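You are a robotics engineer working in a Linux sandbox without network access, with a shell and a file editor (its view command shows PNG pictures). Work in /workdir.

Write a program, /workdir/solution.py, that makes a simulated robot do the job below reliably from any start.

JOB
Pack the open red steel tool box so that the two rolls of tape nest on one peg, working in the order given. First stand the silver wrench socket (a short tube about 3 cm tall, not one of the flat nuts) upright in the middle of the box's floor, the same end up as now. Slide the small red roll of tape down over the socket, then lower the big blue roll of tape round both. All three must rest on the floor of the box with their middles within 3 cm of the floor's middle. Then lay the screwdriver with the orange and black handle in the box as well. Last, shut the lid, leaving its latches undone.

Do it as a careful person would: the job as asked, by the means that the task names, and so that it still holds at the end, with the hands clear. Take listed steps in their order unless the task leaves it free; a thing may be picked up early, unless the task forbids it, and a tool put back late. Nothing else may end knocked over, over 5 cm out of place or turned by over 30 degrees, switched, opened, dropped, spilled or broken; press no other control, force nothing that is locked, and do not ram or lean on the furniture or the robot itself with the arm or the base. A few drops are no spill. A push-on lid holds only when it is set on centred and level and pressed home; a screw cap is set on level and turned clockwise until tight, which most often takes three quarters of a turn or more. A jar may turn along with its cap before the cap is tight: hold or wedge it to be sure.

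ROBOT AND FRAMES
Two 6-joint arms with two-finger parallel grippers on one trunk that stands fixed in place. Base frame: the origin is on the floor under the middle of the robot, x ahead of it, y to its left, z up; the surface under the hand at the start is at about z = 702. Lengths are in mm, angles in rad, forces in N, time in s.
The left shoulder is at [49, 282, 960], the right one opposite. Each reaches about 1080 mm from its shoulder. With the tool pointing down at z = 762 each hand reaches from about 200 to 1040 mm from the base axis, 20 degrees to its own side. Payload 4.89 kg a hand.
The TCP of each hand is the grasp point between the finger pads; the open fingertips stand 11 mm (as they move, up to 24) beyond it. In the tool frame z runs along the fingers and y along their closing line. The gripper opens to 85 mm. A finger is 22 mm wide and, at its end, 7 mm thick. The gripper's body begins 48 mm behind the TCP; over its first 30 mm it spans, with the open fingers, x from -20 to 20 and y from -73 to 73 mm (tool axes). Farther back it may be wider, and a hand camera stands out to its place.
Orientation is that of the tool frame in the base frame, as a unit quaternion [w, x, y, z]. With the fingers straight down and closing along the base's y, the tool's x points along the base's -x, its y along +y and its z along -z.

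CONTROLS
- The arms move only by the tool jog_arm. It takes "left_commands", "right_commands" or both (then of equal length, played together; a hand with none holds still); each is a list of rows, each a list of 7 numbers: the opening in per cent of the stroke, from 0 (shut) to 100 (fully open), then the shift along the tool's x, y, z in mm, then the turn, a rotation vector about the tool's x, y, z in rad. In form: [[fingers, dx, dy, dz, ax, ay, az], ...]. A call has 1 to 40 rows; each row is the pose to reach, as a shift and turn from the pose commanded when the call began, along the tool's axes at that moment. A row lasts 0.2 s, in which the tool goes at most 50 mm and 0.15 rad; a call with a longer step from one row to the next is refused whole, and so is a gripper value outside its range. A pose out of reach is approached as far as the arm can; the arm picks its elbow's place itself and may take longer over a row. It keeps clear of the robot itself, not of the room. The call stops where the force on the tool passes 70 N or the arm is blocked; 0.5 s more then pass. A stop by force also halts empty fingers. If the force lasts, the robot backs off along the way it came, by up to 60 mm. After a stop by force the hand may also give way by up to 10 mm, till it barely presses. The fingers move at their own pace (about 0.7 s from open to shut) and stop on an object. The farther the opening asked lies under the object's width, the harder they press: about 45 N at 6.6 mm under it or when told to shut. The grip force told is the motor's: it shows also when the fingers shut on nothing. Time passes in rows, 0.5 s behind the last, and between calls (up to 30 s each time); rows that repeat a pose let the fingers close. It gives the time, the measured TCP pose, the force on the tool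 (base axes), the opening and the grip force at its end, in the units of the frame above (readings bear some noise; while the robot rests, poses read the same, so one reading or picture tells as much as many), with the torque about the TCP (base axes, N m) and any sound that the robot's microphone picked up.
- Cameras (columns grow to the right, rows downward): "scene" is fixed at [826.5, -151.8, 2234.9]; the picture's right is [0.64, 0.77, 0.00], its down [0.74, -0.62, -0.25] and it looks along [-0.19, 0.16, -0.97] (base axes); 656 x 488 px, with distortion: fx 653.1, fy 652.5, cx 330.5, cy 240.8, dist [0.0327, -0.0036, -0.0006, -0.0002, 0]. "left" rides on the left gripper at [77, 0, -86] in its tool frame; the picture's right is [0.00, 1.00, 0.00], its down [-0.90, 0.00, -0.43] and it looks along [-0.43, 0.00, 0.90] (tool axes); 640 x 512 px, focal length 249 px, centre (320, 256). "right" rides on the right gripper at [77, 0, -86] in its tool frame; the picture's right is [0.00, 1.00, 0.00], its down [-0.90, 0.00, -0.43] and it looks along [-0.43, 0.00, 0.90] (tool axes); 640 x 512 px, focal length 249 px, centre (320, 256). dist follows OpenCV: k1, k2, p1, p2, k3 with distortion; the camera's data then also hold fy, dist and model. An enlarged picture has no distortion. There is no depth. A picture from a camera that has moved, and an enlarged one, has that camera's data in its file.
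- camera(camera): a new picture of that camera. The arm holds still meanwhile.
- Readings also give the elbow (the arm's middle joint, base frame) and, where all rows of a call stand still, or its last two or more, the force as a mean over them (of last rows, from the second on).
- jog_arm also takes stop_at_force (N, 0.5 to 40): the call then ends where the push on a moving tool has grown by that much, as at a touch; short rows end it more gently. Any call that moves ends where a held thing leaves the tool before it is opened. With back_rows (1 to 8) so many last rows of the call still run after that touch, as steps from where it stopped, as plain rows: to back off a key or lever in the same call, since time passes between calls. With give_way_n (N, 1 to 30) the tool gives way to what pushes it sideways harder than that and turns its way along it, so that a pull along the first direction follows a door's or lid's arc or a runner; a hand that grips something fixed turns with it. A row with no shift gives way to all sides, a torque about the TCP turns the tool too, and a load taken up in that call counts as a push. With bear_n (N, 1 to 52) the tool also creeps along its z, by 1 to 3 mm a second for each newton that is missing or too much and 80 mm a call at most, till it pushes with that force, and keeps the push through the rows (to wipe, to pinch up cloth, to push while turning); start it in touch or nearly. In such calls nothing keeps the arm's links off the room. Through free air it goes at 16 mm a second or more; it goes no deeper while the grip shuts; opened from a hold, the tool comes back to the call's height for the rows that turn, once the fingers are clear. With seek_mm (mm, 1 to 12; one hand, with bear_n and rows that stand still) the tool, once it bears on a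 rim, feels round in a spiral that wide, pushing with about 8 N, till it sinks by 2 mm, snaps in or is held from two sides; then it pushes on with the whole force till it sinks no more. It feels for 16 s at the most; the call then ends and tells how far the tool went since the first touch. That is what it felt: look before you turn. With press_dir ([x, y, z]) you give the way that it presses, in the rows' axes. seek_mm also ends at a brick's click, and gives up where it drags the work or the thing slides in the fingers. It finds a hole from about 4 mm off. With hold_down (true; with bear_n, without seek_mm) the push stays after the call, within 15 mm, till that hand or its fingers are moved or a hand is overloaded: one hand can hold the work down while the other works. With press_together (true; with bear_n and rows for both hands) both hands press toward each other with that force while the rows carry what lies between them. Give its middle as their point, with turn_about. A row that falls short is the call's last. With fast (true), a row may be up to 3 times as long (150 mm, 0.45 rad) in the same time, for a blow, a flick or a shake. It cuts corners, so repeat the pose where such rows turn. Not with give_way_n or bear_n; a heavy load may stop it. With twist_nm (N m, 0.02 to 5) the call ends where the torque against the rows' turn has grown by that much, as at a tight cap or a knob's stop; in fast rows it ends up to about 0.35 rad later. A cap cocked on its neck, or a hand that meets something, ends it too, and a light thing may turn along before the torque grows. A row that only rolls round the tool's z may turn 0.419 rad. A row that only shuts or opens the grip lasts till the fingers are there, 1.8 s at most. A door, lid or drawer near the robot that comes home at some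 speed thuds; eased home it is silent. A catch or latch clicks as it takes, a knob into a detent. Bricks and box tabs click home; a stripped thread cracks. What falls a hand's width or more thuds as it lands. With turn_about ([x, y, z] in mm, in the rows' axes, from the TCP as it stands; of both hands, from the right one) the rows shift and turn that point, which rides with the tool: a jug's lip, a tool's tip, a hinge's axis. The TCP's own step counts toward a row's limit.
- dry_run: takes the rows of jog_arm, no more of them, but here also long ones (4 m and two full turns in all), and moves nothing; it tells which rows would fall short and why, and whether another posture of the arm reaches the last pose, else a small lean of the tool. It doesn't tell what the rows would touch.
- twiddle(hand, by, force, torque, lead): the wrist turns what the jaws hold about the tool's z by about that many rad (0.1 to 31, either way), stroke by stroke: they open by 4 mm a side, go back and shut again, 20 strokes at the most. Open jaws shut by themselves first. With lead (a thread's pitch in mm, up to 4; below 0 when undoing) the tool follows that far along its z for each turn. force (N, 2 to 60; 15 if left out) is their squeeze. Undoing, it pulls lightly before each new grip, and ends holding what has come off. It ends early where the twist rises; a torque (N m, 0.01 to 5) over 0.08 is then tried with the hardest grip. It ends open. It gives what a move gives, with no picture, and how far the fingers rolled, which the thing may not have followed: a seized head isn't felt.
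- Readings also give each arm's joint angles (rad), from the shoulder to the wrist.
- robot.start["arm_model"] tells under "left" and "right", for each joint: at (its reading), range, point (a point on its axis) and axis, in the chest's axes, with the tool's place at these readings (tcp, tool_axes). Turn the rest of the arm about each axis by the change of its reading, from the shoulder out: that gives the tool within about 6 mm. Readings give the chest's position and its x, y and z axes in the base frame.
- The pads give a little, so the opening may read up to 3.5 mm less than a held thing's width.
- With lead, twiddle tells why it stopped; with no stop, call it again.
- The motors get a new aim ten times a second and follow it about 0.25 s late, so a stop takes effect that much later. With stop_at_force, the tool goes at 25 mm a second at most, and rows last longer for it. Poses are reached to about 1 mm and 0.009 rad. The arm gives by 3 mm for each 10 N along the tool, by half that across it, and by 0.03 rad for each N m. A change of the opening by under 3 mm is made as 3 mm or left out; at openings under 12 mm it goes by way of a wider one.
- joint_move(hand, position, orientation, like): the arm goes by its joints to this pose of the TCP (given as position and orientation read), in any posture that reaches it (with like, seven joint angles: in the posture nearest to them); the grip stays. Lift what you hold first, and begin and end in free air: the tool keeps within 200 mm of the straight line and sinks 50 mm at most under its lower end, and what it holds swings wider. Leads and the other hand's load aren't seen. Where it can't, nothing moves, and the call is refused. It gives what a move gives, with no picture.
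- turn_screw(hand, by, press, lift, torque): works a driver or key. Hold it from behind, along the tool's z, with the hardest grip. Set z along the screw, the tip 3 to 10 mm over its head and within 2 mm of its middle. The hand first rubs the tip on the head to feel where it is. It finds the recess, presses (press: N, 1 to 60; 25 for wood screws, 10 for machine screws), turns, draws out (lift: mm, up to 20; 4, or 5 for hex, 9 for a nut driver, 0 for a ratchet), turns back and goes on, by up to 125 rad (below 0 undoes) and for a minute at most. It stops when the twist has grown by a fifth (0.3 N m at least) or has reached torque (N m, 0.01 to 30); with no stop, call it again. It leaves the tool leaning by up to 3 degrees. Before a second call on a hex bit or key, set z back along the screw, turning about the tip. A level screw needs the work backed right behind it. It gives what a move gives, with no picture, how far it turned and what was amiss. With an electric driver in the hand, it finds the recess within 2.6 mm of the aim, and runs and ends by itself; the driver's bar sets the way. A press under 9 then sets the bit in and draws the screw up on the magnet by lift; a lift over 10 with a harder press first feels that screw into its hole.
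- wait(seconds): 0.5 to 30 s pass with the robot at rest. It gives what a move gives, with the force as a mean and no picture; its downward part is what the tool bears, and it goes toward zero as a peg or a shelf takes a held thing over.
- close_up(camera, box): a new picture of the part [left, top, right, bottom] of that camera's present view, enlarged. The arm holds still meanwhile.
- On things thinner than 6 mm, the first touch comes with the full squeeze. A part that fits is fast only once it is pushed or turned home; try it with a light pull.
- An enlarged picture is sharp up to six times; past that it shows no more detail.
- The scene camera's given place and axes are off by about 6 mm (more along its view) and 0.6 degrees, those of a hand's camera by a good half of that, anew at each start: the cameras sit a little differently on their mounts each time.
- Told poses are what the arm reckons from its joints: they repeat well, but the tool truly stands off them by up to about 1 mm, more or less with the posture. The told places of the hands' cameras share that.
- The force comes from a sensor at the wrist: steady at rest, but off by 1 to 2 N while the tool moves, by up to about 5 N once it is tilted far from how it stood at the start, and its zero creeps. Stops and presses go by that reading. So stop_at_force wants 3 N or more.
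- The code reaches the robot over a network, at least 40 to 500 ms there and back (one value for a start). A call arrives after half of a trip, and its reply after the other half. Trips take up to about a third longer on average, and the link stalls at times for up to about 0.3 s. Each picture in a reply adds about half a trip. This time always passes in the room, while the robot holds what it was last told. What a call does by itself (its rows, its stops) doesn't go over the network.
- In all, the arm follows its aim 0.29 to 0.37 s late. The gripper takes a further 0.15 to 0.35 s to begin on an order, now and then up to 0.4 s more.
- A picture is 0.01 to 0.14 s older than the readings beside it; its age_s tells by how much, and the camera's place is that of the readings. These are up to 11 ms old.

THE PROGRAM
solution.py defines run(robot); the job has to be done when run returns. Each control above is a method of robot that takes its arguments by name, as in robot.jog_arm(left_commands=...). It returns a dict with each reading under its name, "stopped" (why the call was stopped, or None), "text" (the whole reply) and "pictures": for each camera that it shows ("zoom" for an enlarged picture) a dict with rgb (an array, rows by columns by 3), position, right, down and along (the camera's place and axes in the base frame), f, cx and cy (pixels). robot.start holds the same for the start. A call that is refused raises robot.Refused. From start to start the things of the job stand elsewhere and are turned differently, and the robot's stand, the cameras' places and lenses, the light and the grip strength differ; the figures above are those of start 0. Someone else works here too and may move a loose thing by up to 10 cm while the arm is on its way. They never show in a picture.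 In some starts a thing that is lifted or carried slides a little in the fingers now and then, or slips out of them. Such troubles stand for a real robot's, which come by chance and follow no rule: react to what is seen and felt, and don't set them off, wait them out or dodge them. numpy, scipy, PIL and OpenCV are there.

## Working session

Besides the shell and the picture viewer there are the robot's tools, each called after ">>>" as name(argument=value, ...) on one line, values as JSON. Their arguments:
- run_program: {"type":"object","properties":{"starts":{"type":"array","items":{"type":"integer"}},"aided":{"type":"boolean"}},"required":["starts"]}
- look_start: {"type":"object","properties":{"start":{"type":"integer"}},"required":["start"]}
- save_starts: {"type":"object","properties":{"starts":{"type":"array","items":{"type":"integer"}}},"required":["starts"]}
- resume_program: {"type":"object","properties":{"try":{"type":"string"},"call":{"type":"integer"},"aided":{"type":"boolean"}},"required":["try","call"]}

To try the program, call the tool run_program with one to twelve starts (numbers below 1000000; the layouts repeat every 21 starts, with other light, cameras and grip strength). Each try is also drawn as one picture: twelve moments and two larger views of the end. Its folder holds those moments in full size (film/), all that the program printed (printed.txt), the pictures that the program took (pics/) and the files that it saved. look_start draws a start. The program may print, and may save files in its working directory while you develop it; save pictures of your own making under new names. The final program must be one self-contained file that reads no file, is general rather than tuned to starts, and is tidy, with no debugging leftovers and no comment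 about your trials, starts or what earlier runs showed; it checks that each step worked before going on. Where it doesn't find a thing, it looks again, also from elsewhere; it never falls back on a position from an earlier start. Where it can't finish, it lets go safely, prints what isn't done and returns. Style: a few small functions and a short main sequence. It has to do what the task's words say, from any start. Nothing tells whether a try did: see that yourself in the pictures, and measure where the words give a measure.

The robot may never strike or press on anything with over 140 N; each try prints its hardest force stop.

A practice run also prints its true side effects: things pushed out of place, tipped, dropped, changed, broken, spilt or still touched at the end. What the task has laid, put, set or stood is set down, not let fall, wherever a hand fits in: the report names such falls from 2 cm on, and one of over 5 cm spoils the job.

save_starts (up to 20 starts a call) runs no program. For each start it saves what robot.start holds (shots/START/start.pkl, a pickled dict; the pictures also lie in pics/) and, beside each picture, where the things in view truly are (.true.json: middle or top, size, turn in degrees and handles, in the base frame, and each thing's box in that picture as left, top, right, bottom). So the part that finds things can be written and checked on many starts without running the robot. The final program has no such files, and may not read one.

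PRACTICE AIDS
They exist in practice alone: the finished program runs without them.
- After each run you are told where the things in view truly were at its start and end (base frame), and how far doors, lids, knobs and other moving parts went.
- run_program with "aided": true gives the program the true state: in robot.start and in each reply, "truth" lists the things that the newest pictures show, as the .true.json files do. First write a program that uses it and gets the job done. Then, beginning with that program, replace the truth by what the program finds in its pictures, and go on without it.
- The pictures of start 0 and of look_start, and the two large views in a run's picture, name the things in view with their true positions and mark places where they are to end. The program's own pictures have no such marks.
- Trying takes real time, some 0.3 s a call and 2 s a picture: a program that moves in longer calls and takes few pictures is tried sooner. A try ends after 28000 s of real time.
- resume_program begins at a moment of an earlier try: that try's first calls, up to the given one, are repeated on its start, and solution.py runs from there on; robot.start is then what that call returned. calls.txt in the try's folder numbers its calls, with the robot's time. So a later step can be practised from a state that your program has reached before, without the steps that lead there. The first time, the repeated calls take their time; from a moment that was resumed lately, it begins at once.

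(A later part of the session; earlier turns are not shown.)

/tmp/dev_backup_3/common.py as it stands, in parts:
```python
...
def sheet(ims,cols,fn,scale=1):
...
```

>>> run_program(starts=[79,80,81,82,83,84,85,86,87,88])

```text
start 79: the program ran to its end; ended at 541 s after 242 calls; force stops 0; side effects: none; picture: runs/050_start79/film.png
truly, at the start (base frame, mm): socket middle [678.0, -53.0, 716.0], turned 27.0 degrees; red tool box top [671.0, 303.0, 705.0], turned -46.0 degrees; insulating tape middle [750.0, -436.0, 711.0], turned 88.0 degrees; masking tape middle [706.0, -183.0, 714.0], turned -136.0 degrees; cross screwdriver middle [564.0, -61.0, 717.0], turned -133.0 degrees; tool box lid middle [791.0, 417.0, 896.0], turned to 100.0 degrees (shut 0.0, open 100.0); crimper anvil middle [494.0, 247.0, 819.0], slid to -0.0 (shut 0.0, open 11.0); left tool box latch middle [471.0, 305.0, 754.0], turned to 55.3 degrees (shut 0.0, open 60.0); crimper jaws middle [471.0, 219.0, 728.0], turned to -0.0 degrees (shut 0.0, open 6.0); rubber mallet middle [423.0, 135.0, 732.0], turned -82.0 degrees; right tool box latch middle [664.0, 102.0, 752.0], turned to 60.0 degrees (shut 0.0, open 60.0); red tool box middle [671.0, 303.0, 740.0], turned -46.0 degrees; corner bead crimper middle [380.0, 333.0, 746.0], turned -39.0 degrees
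truly, at the end (base frame, mm): socket middle [671.0, 304.0, 719.0], turned 60.0 degrees; insulating tape middle [670.0, 306.0, 714.0], turned -75.0 degrees; masking tape middle [670.0, 305.0, 717.0], turned -105.0 degrees; cross screwdriver middle [757.0, 283.0, 720.0], turned 103.0 degrees; tool box lid middle [671.0, 302.0, 799.0], turned to -0.0 degrees (shut 0.0, open 100.0); white hub carton left flap middle [592.0, 822.0, 827.0], turned to 175.5 degrees (shut -90.0, open 176.0); green brake pad box lid middle [462.0, 593.0, 763.0], turned to -0.0 degrees (shut 0.0, open 150.0)
truly, parts that move: tool box lid turns from 0 (shut) to 100 (open) degrees: 100 at the start, -0 to 100 on the way, -0 at the end; crimper anvil slides from 0 (shut) to 11 (open) mm: -0 at the start, -0 to -0 on the way, -0 at the end; left tool box latch turns from 0 (shut) to 60 (open) degrees: 55.3 at the start, 55.3 to 55.5 on the way, 55.5 at the end; crimper jaws turns from 0 (shut) to 6 (open) degrees: -0 at the start, -0 to -0 on the way, -0 at the end; right tool box latch turns from 0 (shut) to 60 (open) degrees: 60 at the start, 60 to 60 on the way, 60 at the end; white hub carton left flap turns from -90 (shut) to 176 (open) degrees: 175.5 at the start, 175.5 to 175.5 on the way, 175.5 at the end; green brake pad box lid turns from 0 (shut) to 150 (open) degrees: -0 at the start, -0 to -0 on the way, -0 at the end; white hub carton right flap turns from -90 (shut) to 176 (open) degrees: 175 at the start, 175 to 175 on the way, 175 at the end
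done: the box is packed and shut

start 80: the program ran to its end; ended at 553 s after 275 calls; force stops 0; side effects: none; picture: runs/050_start80/film.png
truly, at the start (base frame, mm): socket middle [309.0, -162.0, 716.0], turned -41.0 degrees; red tool box top [739.0, 189.0, 705.0], turned -91.0 degrees; insulating tape middle [470.0, -115.0, 711.0], turned 98.0 degrees; masking tape middle [410.0, -327.0, 714.0], turned -13.0 degrees; cross screwdriver middle [293.0, -18.0, 717.0], turned 55.0 degrees; tool box lid middle [905.0, 186.0, 896.0], turned to 100.0 degrees (shut 0.0, open 100.0); crimper anvil middle [574.0, 276.0, 819.0], slid to -0.0 (shut 0.0, open 11.0); left tool box latch middle [599.0, 332.0, 754.0], turned to 55.3 degrees (shut 0.0, open 60.0); rubber mallet middle [444.0, 247.0, 732.0], turned -127.0 degrees; crimper jaws middle [538.0, 272.0, 728.0], turned to -0.0 degrees (shut 0.0, open 6.0); corner bead crimper middle [554.0, 416.0, 746.0], turned -84.0 degrees; spark plugs carton middle [615.0, -125.0, 729.0], turned -99.0 degrees; right tool box latch middle [592.0, 53.0, 752.0], turned to 60.0 degrees (shut 0.0, open 60.0); blue brake pad box lid middle [633.0, 537.0, 756.0], turned to -0.0 degrees (shut 0.0, open 150.0); red tool box middle [739.0, 189.0, 740.0], turned -91.0 degrees
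truly, at the end (base frame, mm): cross screwdriver middle [693.0, 117.0, 720.0], turned 118.0 degrees; tool box lid middle [738.0, 189.0, 799.0], turned to -0.0 degrees (shut 0.0, open 100.0); fuel bottle cap middle [650.0, -700.0, 886.0], turned -90.0 degrees
truly, parts that move: tool box lid turns from 0 (shut) to 100 (open) degrees: 100 at the start, -0 to 100 on the way, -0 at the end; crimper anvil slides from 0 (shut) to 11 (open) mm: -0 at the start, -0 to -0 on the way, -0 at the end; left tool box latch turns from 0 (shut) to 60 (open) degrees: 55.3 at the start, 55.3 to 55.5 on the way, 55.5 at the end; crimper jaws turns from 0 (shut) to 6 (open) degrees: -0 at the start, -0 to -0 on the way, -0 at the end; right tool box latch turns from 0 (shut) to 60 (open) degrees: 60 at the start, 60 to 60 on the way, 60 at the end; blue brake pad box lid turns from 0 (shut) to 150 (open) degrees: -0 at the start, -0 to -0 on the way, -0 at the end; white hub carton right flap turns from -90 (shut) to 176 (open) degrees: 175 at the start, 175 to 175 on the way, 175 at the end; green brake pad box lid turns from 0 (shut) to 150 (open) degrees: -0 at the start, -0 to -0 on the way, -0 at the end
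trying again: a thing slipped out of the fingers
done: the box is packed and shut

start 81: the program ran to its end; ended at 519 s after 235 calls; force stops 0; side effects: none; picture: runs/050_start81/film.png
truly, at the start (base frame, mm): socket middle [478.0, -101.0, 716.0], turned 72.0 degrees; red tool box top [789.0, 139.0, 705.0], turned -91.0 degrees; insulating tape middle [400.0, -391.0, 711.0], turned -19.0 degrees; masking tape middle [398.0, -223.0, 714.0], turned -70.0 degrees; cross screwdriver middle [523.0, -250.0, 717.0], turned 78.0 degrees; tool box lid middle [955.0, 135.0, 896.0], turned to 100.0 degrees (shut 0.0, open 100.0); crimper anvil middle [624.0, 226.0, 819.0], slid to -0.0 (shut 0.0, open 11.0); right tool box latch middle [642.0, 3.0, 752.0], turned to 60.0 degrees (shut 0.0, open 60.0); rubber mallet middle [494.0, 197.0, 732.0], turned -127.0 degrees; crimper jaws middle [588.0, 222.0, 728.0], turned to -0.0 degrees (shut 0.0, open 6.0); left tool box latch middle [649.0, 282.0, 754.0], turned to 55.3 degrees (shut 0.0, open 60.0); spark plugs carton middle [665.0, -175.0, 729.0], turned -99.0 degrees; corner bead crimper middle [604.0, 366.0, 746.0], turned -84.0 degrees; fuel bottle cap middle [700.0, -750.0, 886.0], turned -90.0 degrees
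truly, at the end (base frame, mm): cross screwdriver middle [787.0, 223.0, 720.0], turned -150.0 degrees; tool box lid middle [788.0, 139.0, 799.0], turned to -0.0 degrees (shut 0.0, open 100.0); fuel bottle cap middle [700.0, -750.0, 886.0], turned -90.0 degrees
truly, parts that move: tool box lid turns from 0 (shut) to 100 (open) degrees: 100 at the start, -0 to 100 on the way, -0 at the end; crimper anvil slides from 0 (shut) to 11 (open) mm: -0 at the start, -0 to -0 on the way, -0 at the end; right tool box latch turns from 0 (shut) to 60 (open) degrees: 60 at the start, 60 to 60 on the way, 60 at the end; crimper jaws turns from 0 (shut) to 6 (open) degrees: -0 at the start, -0 to -0 on the way, -0 at the end; left tool box latch turns from 0 (shut) to 60 (open) degrees: 55.3 at the start, 55.3 to 55.5 on the way, 55.3 at the end; white hub carton right flap turns from -90 (shut) to 176 (open) degrees: 175 at the start, 175 to 175 on the way, 175 at the end; green brake pad box lid turns from 0 (shut) to 150 (open) degrees: -0 at the start, -0 to -0 on the way, -0 at the end; blue brake pad box lid turns from 0 (shut) to 150 (open) degrees: -0 at the start, -0 to -0 on the way, -0 at the end
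done: the box is packed and shut

start 82: the program ran to its end; ended at 534 s after 234 calls; force stops 0; side effects: none; picture: runs/050_start82/film.png
truly, at the start (base frame, mm): socket middle [513.0, -26.0, 716.0], turned 94.0 degrees; red tool box top [739.0, 189.0, 705.0], turned -91.0 degrees; insulating tape middle [384.0, -265.0, 711.0], turned 140.0 degrees; masking tape middle [607.0, -399.0, 714.0], turned -100.0 degrees; cross screwdriver middle [268.0, 88.0, 717.0], turned -89.0 degrees; tool box lid middle [905.0, 186.0, 896.0], turned to 100.0 degrees (shut 0.0, open 100.0); crimper anvil middle [574.0, 276.0, 819.0], slid to -0.0 (shut 0.0, open 11.0); left tool box latch middle [599.0, 332.0, 754.0], turned to 55.3 degrees (shut 0.0, open 60.0); rubber mallet middle [444.0, 247.0, 732.0], turned -127.0 degrees; corner bead crimper middle [554.0, 416.0, 746.0], turned -84.0 degrees; crimper jaws middle [538.0, 272.0, 728.0], turned to -0.0 degrees (shut 0.0, open 6.0); blue brake pad box lid middle [633.0, 537.0, 756.0], turned to -0.0 degrees (shut 0.0, open 150.0); red tool box middle [739.0, 189.0, 740.0], turned -91.0 degrees; spark plugs carton middle [615.0, -125.0, 729.0], turned -99.0 degrees; right tool box latch middle [592.0, 53.0, 752.0], turned to 60.0 degrees (shut 0.0, open 60.0); blue brake pad box middle [656.0, 539.0, 732.0], turned -84.0 degrees
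truly, at the end (base frame, mm): socket middle [741.0, 190.0, 719.0], turned 104.0 degrees; insulating tape middle [742.0, 190.0, 714.0], turned -175.0 degrees; tool box lid middle [738.0, 189.0, 799.0], turned to -0.0 degrees (shut 0.0, open 100.0); fuel bottle cap middle [650.0, -700.0, 886.0], turned -90.0 degrees
truly, parts that move: tool box lid turns from 0 (shut) to 100 (open) degrees: 100 at the start, -0 to 100 on the way, -0 at the end; crimper anvil slides from 0 (shut) to 11 (open) mm: -0 at the start, -0 to -0 on the way, -0 at the end; left tool box latch turns from 0 (shut) to 60 (open) degrees: 55.3 at the start, 55.3 to 55.5 on the way, 55.5 at the end; crimper jaws turns from 0 (shut) to 6 (open) degrees: -0 at the start, -0 to -0 on the way, -0 at the end; blue brake pad box lid turns from 0 (shut) to 150 (open) degrees: -0 at the start, -0 to -0 on the way, -0 at the end; right tool box latch turns from 0 (shut) to 60 (open) degrees: 60 at the start, 60 to 60 on the way, 60 at the end; white hub carton right flap turns from -90 (shut) to 176 (open) degrees: 175 at the start, 175 to 175 on the way, 175 at the end; green brake pad box lid turns from 0 (shut) to 150 (open) degrees: -0 at the start, -0 to -0 on the way, -0 at the end
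done: the box is packed and shut

start 83: the program ran to its end; ended at 522 s after 235 calls; force stops 0; side effects: none; picture: runs/050_start83/film.png
truly, at the start (base frame, mm): socket middle [443.0, -37.0, 716.0], turned -14.0 degrees; red tool box top [689.0, 239.0, 705.0], turned -91.0 degrees; insulating tape middle [407.0, -317.0, 711.0], turned -72.0 degrees; masking tape middle [281.0, -177.0, 714.0], turned 166.0 degrees; cross screwdriver middle [346.0, 44.0, 717.0], turned -4.0 degrees; tool box lid middle [855.0, 236.0, 896.0], turned to 100.0 degrees (shut 0.0, open 100.0); crimper anvil middle [524.0, 326.0, 819.0], slid to -0.0 (shut 0.0, open 11.0); left tool box latch middle [549.0, 382.0, 754.0], turned to 55.3 degrees (shut 0.0, open 60.0); rubber mallet middle [394.0, 297.0, 732.0], turned -127.0 degrees; crimper jaws middle [488.0, 322.0, 728.0], turned to -0.0 degrees (shut 0.0, open 6.0); corner bead crimper middle [504.0, 466.0, 746.0], turned -84.0 degrees; right tool box latch middle [542.0, 103.0, 752.0], turned to 60.0 degrees (shut 0.0, open 60.0)
truly, at the end (base frame, mm): cross screwdriver middle [687.0, 324.0, 720.0], turned -151.0 degrees; tool box lid middle [688.0, 239.0, 799.0], turned to -0.0 degrees (shut 0.0, open 100.0); fuel bottle cap middle [600.0, -650.0, 886.0], turned -90.0 degrees
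truly, parts that move: tool box lid turns from 0 (shut) to 100 (open) degrees: 100 at the start, -0 to 100 on the way, -0 at the end; crimper anvil slides from 0 (shut) to 11 (open) mm: -0 at the start, -0 to -0 on the way, -0 at the end; left tool box latch turns from 0 (shut) to 60 (open) degrees: 55.3 at the start, 55.3 to 55.5 on the way, 55.5 at the end; crimper jaws turns from 0 (shut) to 6 (open) degrees: -0 at the start, -0 to -0 on the way, -0 at the end; right tool box latch turns from 0 (shut) to 60 (open) degrees: 60 at the start, 60 to 60 on the way, 60 at the end; white hub carton right flap turns from -90 (shut) to 176 (open) degrees: 175 at the start, 175 to 175 on the way, 175 at the end; green brake pad box lid turns from 0 (shut) to 150 (open) degrees: -0 at the start, -0 to -0 on the way, -0 at the end; blue brake pad box lid turns from 0 (shut) to 150 (open) degrees: -0 at the start, -0 to -0 on the way, -0 at the end
done: the box is packed and shut

start 84: the program ran to its end; ended at 595 s after 236 calls; force stops 0; side effects: none; picture: runs/050_start84/film.png
truly, at the start (base frame, mm): socket middle [317.0, -118.0, 716.0], turned 179.0 degrees; red tool box top [739.0, 240.0, 705.0], turned -91.0 degrees; insulating tape middle [435.0, -363.0, 711.0], turned 119.0 degrees; masking tape middle [496.0, -245.0, 714.0], turned -91.0 degrees; cross screwdriver middle [409.0, 68.0, 717.0], turned 162.0 degrees; tool box lid middle [905.0, 236.0, 896.0], turned to 100.0 degrees (shut 0.0, open 100.0); crimper anvil middle [574.0, 326.0, 819.0], slid to -0.0 (shut 0.0, open 11.0); left tool box latch middle [599.0, 383.0, 754.0], turned to 55.3 degrees (shut 0.0, open 60.0); crimper jaws middle [538.0, 322.0, 728.0],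 turned to -0.0 degrees (shut 0.0, open 6.0); rubber mallet middle [444.0, 297.0, 732.0], turned -127.0 degrees; right tool box latch middle [592.0, 103.0, 752.0], turned to 60.0 degrees (shut 0.0, open 60.0); corner bead crimper middle [554.0, 466.0, 746.0], turned -84.0 degrees; red tool box middle [739.0, 240.0, 740.0], turned -91.0 degrees
truly, at the end (base frame, mm): masking tape middle [742.0, 237.0, 717.0], turned -45.0 degrees; cross screwdriver middle [737.0, 324.0, 720.0], turned -151.0 degrees; tool box lid middle [738.0, 239.0, 799.0], turned to -0.0 degrees (shut 0.0, open 100.0); fuel bottle cap middle [650.0, -650.0, 886.0], turned -90.0 degrees
truly, parts that move: tool box lid turns from 0 (shut) to 100 (open) degrees: 100 at the start, -0 to 100 on the way, -0 at the end; crimper anvil slides from 0 (shut) to 11 (open) mm: -0 at the start, -0 to -0 on the way, -0 at the end; left tool box latch turns from 0 (shut) to 60 (open) degrees: 55.3 at the start, 55.3 to 55.5 on the way, 55.5 at the end; crimper jaws turns from 0 (shut) to 6 (open) degrees: -0 at the start, -0 to -0 on the way, -0 at the end; right tool box latch turns from 0 (shut) to 60 (open) degrees: 60 at the start, 60 to 60 on the way, 60 at the end; white hub carton right flap turns from -90 (shut) to 176 (open) degrees: 175 at the start, 175 to 175 on the way, 175 at the end; green brake pad box lid turns from 0 (shut) to 150 (open) degrees: -0 at the start, -0 to -0 on the way, -0 at the end; blue brake pad box lid turns from 0 (shut) to 150 (open) degrees: -0 at the start, -0 to -0 on the way, -0 at the end
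done: the box is packed and shut

start 85: the program ran to its end; ended at 545 s after 234 calls; force stops 0; side effects: none; picture: runs/050_start85/film.png
truly, at the start (base frame, mm): socket middle [388.0, -216.0, 716.0], turned 9.0 degrees; red tool box top [789.0, 190.0, 705.0], turned -91.0 degrees; insulating tape middle [391.0, -371.0, 711.0], turned 125.0 degrees; masking tape middle [574.0, -435.0, 714.0], turned 64.0 degrees; cross screwdriver middle [532.0, -148.0, 717.0], turned 63.0 degrees; tool box lid middle [955.0, 186.0, 896.0], turned to 100.0 degrees (shut 0.0, open 100.0); crimper anvil middle [624.0, 276.0, 819.0], slid to -0.0 (shut 0.0, open 11.0); rubber mallet middle [494.0, 247.0, 732.0], turned -127.0 degrees; crimper jaws middle [588.0, 272.0, 728.0], turned to -0.0 degrees (shut 0.0, open 6.0); left tool box latch middle [649.0, 333.0, 754.0], turned to 55.3 degrees (shut 0.0, open 60.0); right tool box latch middle [642.0, 53.0, 752.0], turned to 60.0 degrees (shut 0.0, open 60.0); corner bead crimper middle [604.0, 416.0, 746.0], turned -84.0 degrees
truly, at the end (base frame, mm): cross screwdriver middle [784.0, 106.0, 720.0], turned 149.0 degrees; tool box lid middle [788.0, 189.0, 799.0], turned to -0.0 degrees (shut 0.0, open 100.0); fuel bottle cap middle [700.0, -700.0, 886.0], turned -90.0 degrees
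truly, parts that move: tool box lid turns from 0 (shut) to 100 (open) degrees: 100 at the start, -0 to 100 on the way, -0 at the end; crimper anvil slides from 0 (shut) to 11 (open) mm: -0 at the start, -0 to -0 on the way, -0 at the end; crimper jaws turns from 0 (shut) to 6 (open) degrees: -0 at the start, -0 to -0 on the way, -0 at the end; left tool box latch turns from 0 (shut) to 60 (open) degrees: 55.3 at the start, 54.9 to 55.4 on the way, 54.9 at the end; right tool box latch turns from 0 (shut) to 60 (open) degrees: 60 at the start, 60 to 60 on the way, 60 at the end; white hub carton right flap turns from -90 (shut) to 176 (open) degrees: 175 at the start, 175 to 175 on the way, 175 at the end; green brake pad box lid turns from 0 (shut) to 150 (open) degrees: -0 at the start, -0 to -0 on the way, -0 at the end; blue brake pad box lid turns from 0 (shut) to 150 (open) degrees: -0 at the start, -0 to -0 on the way, -0 at the end
done: the box is packed and shut

start 86: the program ran to its end; ended at 553 s after 240 calls; force stops 0; side effects: none; picture: runs/050_start86/film.png
truly, at the start (base frame, mm): socket middle [543.0, 49.0, 716.0], turned 149.0 degrees; red tool box top [739.0, 189.0, 705.0], turned -91.0 degrees; insulating tape middle [384.0, -421.0, 711.0], turned -138.0 degrees; masking tape middle [362.0, -161.0, 714.0], turned -51.0 degrees; cross screwdriver middle [504.0, -86.0, 717.0], turned -101.0 degrees; tool box lid middle [905.0, 186.0, 896.0], turned to 100.0 degrees (shut 0.0, open 100.0); crimper anvil middle [574.0, 276.0, 819.0], slid to -0.0 (shut 0.0, open 11.0); rubber mallet middle [444.0, 247.0, 732.0], turned -127.0 degrees; left tool box latch middle [599.0, 332.0, 754.0], turned to 55.3 degrees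 (shut 0.0, open 60.0); crimper jaws middle [538.0, 272.0, 728.0], turned to -0.0 degrees (shut 0.0, open 6.0); spark plugs carton middle [615.0, -125.0, 729.0], turned -99.0 degrees; right tool box latch middle [592.0, 53.0, 752.0], turned to 60.0 degrees (shut 0.0, open 60.0); corner bead crimper middle [554.0, 416.0, 746.0], turned -84.0 degrees; red tool box middle [739.0, 189.0, 740.0], turned -91.0 degrees
truly, at the end (base frame, mm): socket middle [739.0, 190.0, 719.0], turned 149.0 degrees; insulating tape middle [740.0, 190.0, 714.0], turned 178.0 degrees; masking tape middle [739.0, 189.0, 717.0], turned -22.0 degrees; tool box lid middle [738.0, 189.0, 799.0], turned to -0.0 degrees (shut 0.0, open 100.0); fuel bottle cap middle [650.0, -700.0, 886.0], turned -90.0 degrees
truly, parts that move: tool box lid turns from 0 (shut) to 100 (open) degrees: 100 at the start, -0 to 100 on the way, -0 at the end; crimper anvil slides from 0 (shut) to 11 (open) mm: -0 at the start, -0 to -0 on the way, -0 at the end; left tool box latch turns from 0 (shut) to 60 (open) degrees: 55.3 at the start, 55.3 to 55.5 on the way, 55.5 at the end; crimper jaws turns from 0 (shut) to 6 (open) degrees: -0 at the start, -0 to -0 on the way, -0 at the end; right tool box latch turns from 0 (shut) to 60 (open) degrees: 60 at the start, 60 to 60 on the way, 60 at the end; white hub carton right flap turns from -90 (shut) to 176 (open) degrees: 175 at the start, 175 to 175 on the way, 175 at the end; green brake pad box lid turns from 0 (shut) to 150 (open) degrees: -0 at the start, -0 to -0 on the way, -0 at the end; blue brake pad box lid turns from 0 (shut) to 150 (open) degrees: -0 at the start, -0 to -0 on the way, -0 at the end
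done: the box is packed and shut

start 87: the program ran to its end; ended at 540 s after 232 calls; force stops 0; side effects: none; picture: runs/050_start87/film.png
truly, at the start (base frame, mm): socket middle [491.0, -108.0, 716.0], turned -109.0 degrees; red tool box top [789.0, 189.0, 705.0], turned -91.0 degrees; insulating tape middle [516.0, -372.0, 711.0], turned 16.0 degrees; masking tape middle [345.0, -187.0, 714.0], turned -128.0 degrees; cross screwdriver middle [484.0, 15.0, 717.0], turned 160.0 degrees; tool box lid middle [955.0, 185.0, 896.0], turned to 100.0 degrees (shut 0.0, open 100.0); crimper anvil middle [624.0, 276.0, 819.0], slid to -0.0 (shut 0.0, open 11.0); rubber mallet middle [494.0, 247.0, 732.0], turned -127.0 degrees; crimper jaws middle [588.0, 272.0, 728.0], turned to -0.0 degrees (shut 0.0, open 6.0); left tool box latch middle [649.0, 332.0, 754.0], turned to 55.3 degrees (shut 0.0, open 60.0); right tool box latch middle [642.0, 53.0, 752.0], turned to 60.0 degrees (shut 0.0, open 60.0); corner bead crimper middle [604.0, 416.0, 746.0], turned -84.0 degrees
truly, at the end (base frame, mm): socket middle [790.0, 190.0, 719.0], turned -76.0 degrees; insulating tape middle [792.0, 189.0, 714.0], turned 32.0 degrees; masking tape middle [791.0, 188.0, 717.0], turned -98.0 degrees; cross screwdriver middle [746.0, 266.0, 720.0], turned -121.0 degrees; tool box lid middle [788.0, 189.0, 799.0], turned to -0.0 degrees (shut 0.0, open 100.0); fuel bottle cap middle [700.0, -700.0, 886.0], turned -90.0 degrees
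truly, parts that move: tool box lid turns from 0 (shut) to 100 (open) degrees: 100 at the start, -0 to 100 on the way, -0 at the end; crimper anvil slides from 0 (shut) to 11 (open) mm: -0 at the start, -0 to -0 on the way, -0 at the end; crimper jaws turns from 0 (shut) to 6 (open) degrees: -0 at the start, -0 to -0 on the way, -0 at the end; left tool box latch turns from 0 (shut) to 60 (open) degrees: 55.3 at the start, 55 to 55.4 on the way, 55.1 at the end; right tool box latch turns from 0 (shut) to 60 (open) degrees: 60 at the start, 60 to 60 on the way, 60 at the end; white hub carton right flap turns from -90 (shut) to 176 (open) degrees: 175 at the start, 175 to 175 on the way, 175 at the end; green brake pad box lid turns from 0 (shut) to 150 (open) degrees: -0 at the start, -0 to -0 on the way, -0 at the end; blue brake pad box lid turns from 0 (shut) to 150 (open) degrees: -0 at the start, -0 to -0 on the way, -0 at the end
done: the box is packed and shut

start 88: the program ran to its end; ended at 654 s after 299 calls; force stops 0; side effects: none; picture: runs/050_start88/film.png
truly, at the start (base frame, mm): socket middle [414.0, 5.0, 716.0], turned 78.0 degrees; red tool box top [739.0, 189.0, 705.0], turned -91.0 degrees; insulating tape middle [505.0, -207.0, 711.0], turned -94.0 degrees; masking tape middle [335.0, -339.0, 714.0], turned 10.0 degrees; cross screwdriver middle [258.0, -24.0, 717.0], turned 93.0 degrees; tool box lid middle [905.0, 186.0, 896.0], turned to 100.0 degrees (shut 0.0, open 100.0); crimper anvil middle [574.0, 276.0, 819.0], slid to -0.0 (shut 0.0, open 11.0); rubber mallet middle [444.0, 247.0, 732.0], turned -127.0 degrees; left tool box latch middle [599.0, 332.0, 754.0], turned to 55.3 degrees (shut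 0.0, open 60.0); crimper jaws middle [538.0, 272.0, 728.0], turned to -0.0 degrees (shut 0.0, open 6.0); corner bead crimper middle [554.0, 416.0, 746.0], turned -84.0 degrees; right tool box latch middle [592.0, 53.0, 752.0], turned to 60.0 degrees (shut 0.0, open 60.0)
truly, at the end (base frame, mm): cross screwdriver middle [737.0, 272.0, 720.0], turned -151.0 degrees; tool box lid middle [738.0, 189.0, 799.0], turned to -0.0 degrees (shut 0.0, open 100.0); fuel bottle cap middle [650.0, -700.0, 886.0], turned -90.0 degrees
truly, parts that move: tool box lid turns from 0 (shut) to 100 (open) degrees: 100 at the start, -0 to 100 on the way, -0 at the end; crimper anvil slides from 0 (shut) to 11 (open) mm: -0 at the start, -0 to -0 on the way, -0 at the end; left tool box latch turns from 0 (shut) to 60 (open) degrees: 55.3 at the start, 55.3 to 55.5 on the way, 55.5 at the end; crimper jaws turns from 0 (shut) to 6 (open) degrees: -0 at the start, -0 to -0 on the way, -0 at the end; right tool box latch turns from 0 (shut) to 60 (open) degrees: 60 at the start, 60 to 60 on the way, 60 at the end; white hub carton right flap turns from -90 (shut) to 176 (open) degrees: 175 at the start, 175 to 175 on the way, 175 at the end; green brake pad box lid turns from 0 (shut) to 150 (open) degrees: -0 at the start, -0 to -0 on the way, -0 at the end; blue brake pad box lid turns from 0 (shut) to 150 (open) degrees: -0 at the start, -0 to -0 on the way, -0 at the end
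trying again: a thing slipped out of the fingers
trying again: the red tape has been moved
done: the box is packed and shut
```

```bash
cd /workdir; for d in runs/050_start*; do echo "== ${d##*start}: $(tr '\n' ';' < $d/printed.txt)"; done
```

```text
== 79: done: the box is packed and shut;
== 80: trying again: a thing slipped out of the fingers;done: the box is packed and shut;
== 81: done: the box is packed and shut;
== 82: done: the box is packed and shut;
== 83: done: the box is packed and shut;
== 84: done: the box is packed and shut;
== 85: done: the box is packed and shut;
== 86: done: the box is packed and shut;
== 87: done: the box is packed and shut;
== 88: trying again: a thing slipped out of the fingers;trying again: the red tape has been moved;done: the box is packed and shut;
```

```bash
cd /workdir/dev; cat > check.py <<'E'
"""sheet: the last close view of the open box and the end of each try"""
import sys,glob,json,numpy as np,cv2
from PIL import Image
from common import sheet
ims=[]
for d in sorted(glob.glob(f'/workdir/runs/{sys.argv[1]}_start*'),key=lambda d:int(d.split('start')[-1])):
    calls=[l.split()[-1] for l in open(d+'/calls.txt')]
    pics=sorted(glob.glob(d+'/pics/*.png'),key=lambda p:int(p.split('/')[-1].split('_')[0]))
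    a=Image.open(pics[-9]).convert('RGB').resize((330,290)); b=Image.open(sorted(glob.glob(d+'/film/*.png'))[-1]).convert('RGB').resize((390,290))
    im=np.hstack([a,b]); cv2.putText(im,d.split('start')[-1],(5,24),0,.9,(255,255,0),2); ims.append(im)
sheet(ims,2,'/tmp/a.png')
E
python check.py 050
```

```text
(no output)
```

View /tmp/a.png

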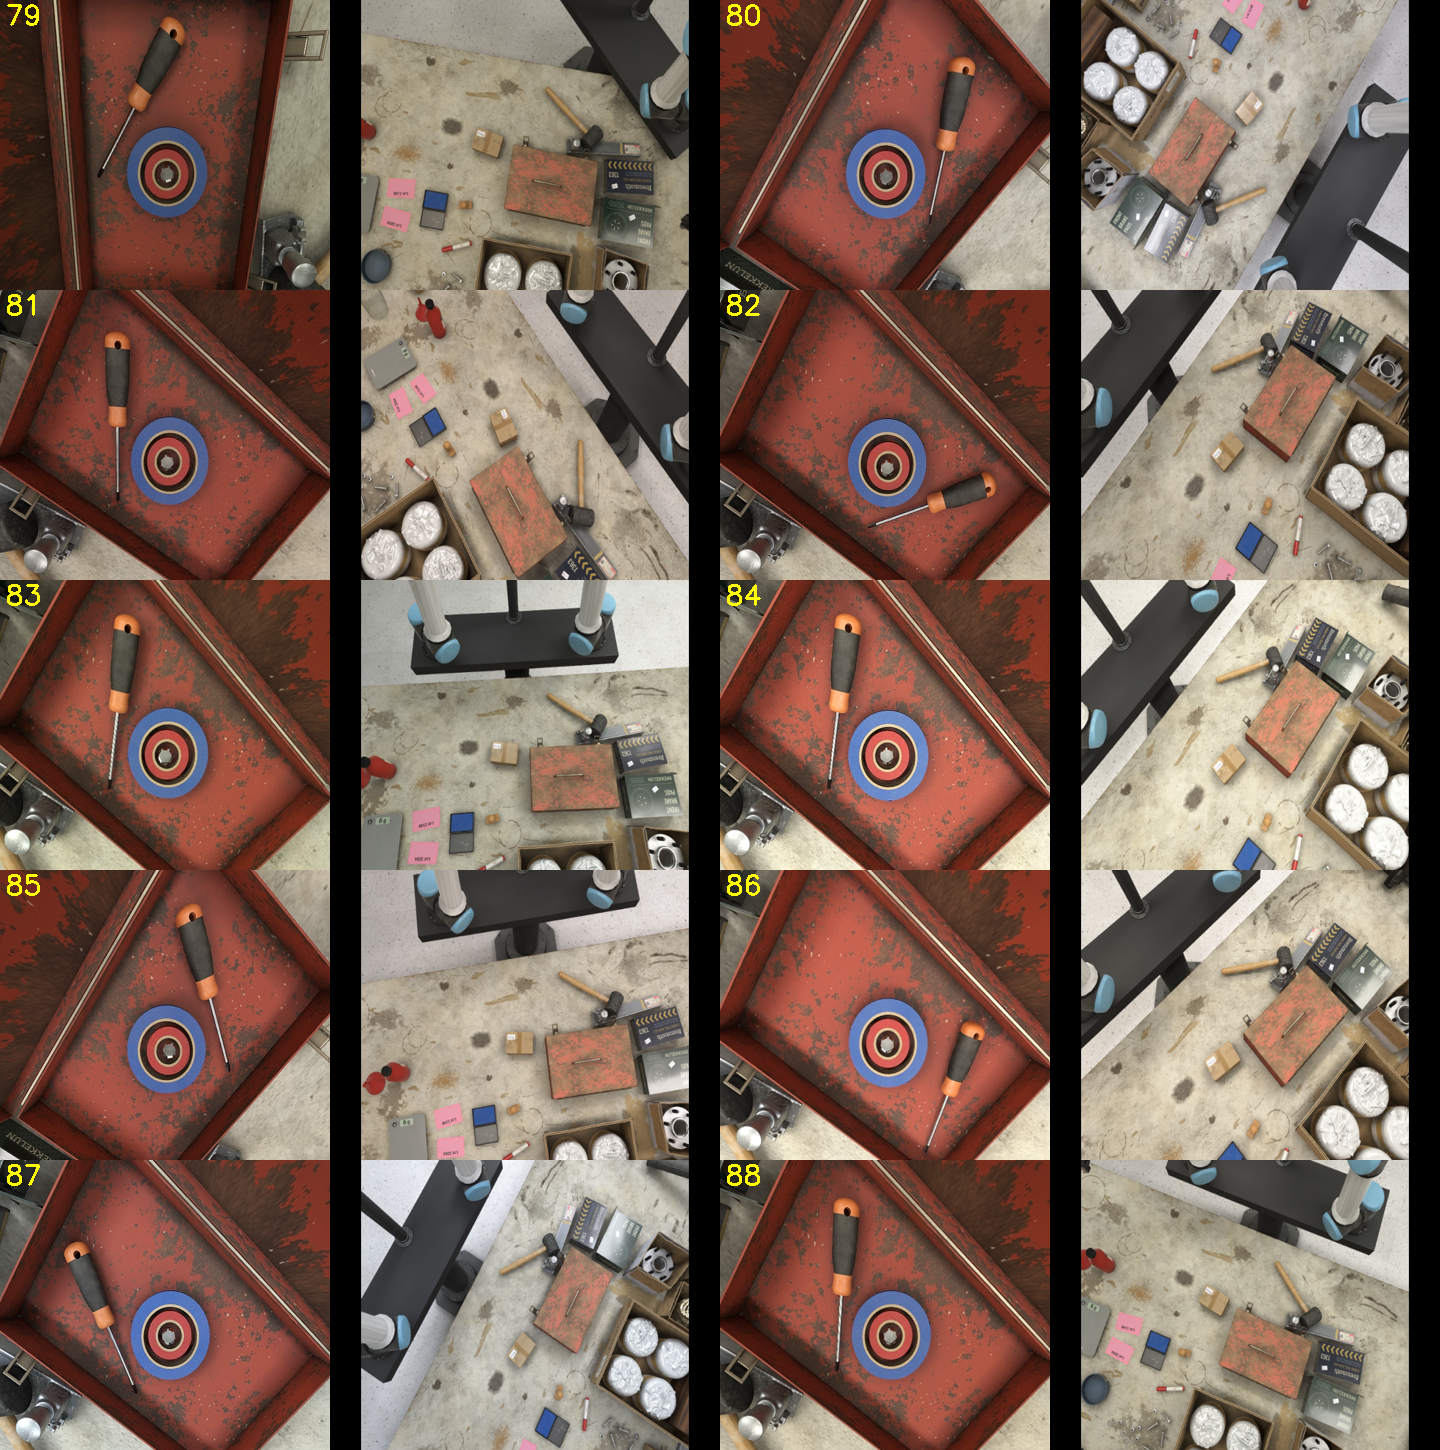

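```bash
cd /workdir; cp solution.py /tmp/solution_050.py; echo '[[["red tape"],[2]],[["blue tape"],[2]],[["screwdriver"],[2]]]' > dev/chaos.json; cat > solution.py <<'E'
import sys; sys.path.insert(0,'/workdir/dev'); import harness
def run(robot): harness.run(robot)
E
```

```text
(no output)
```

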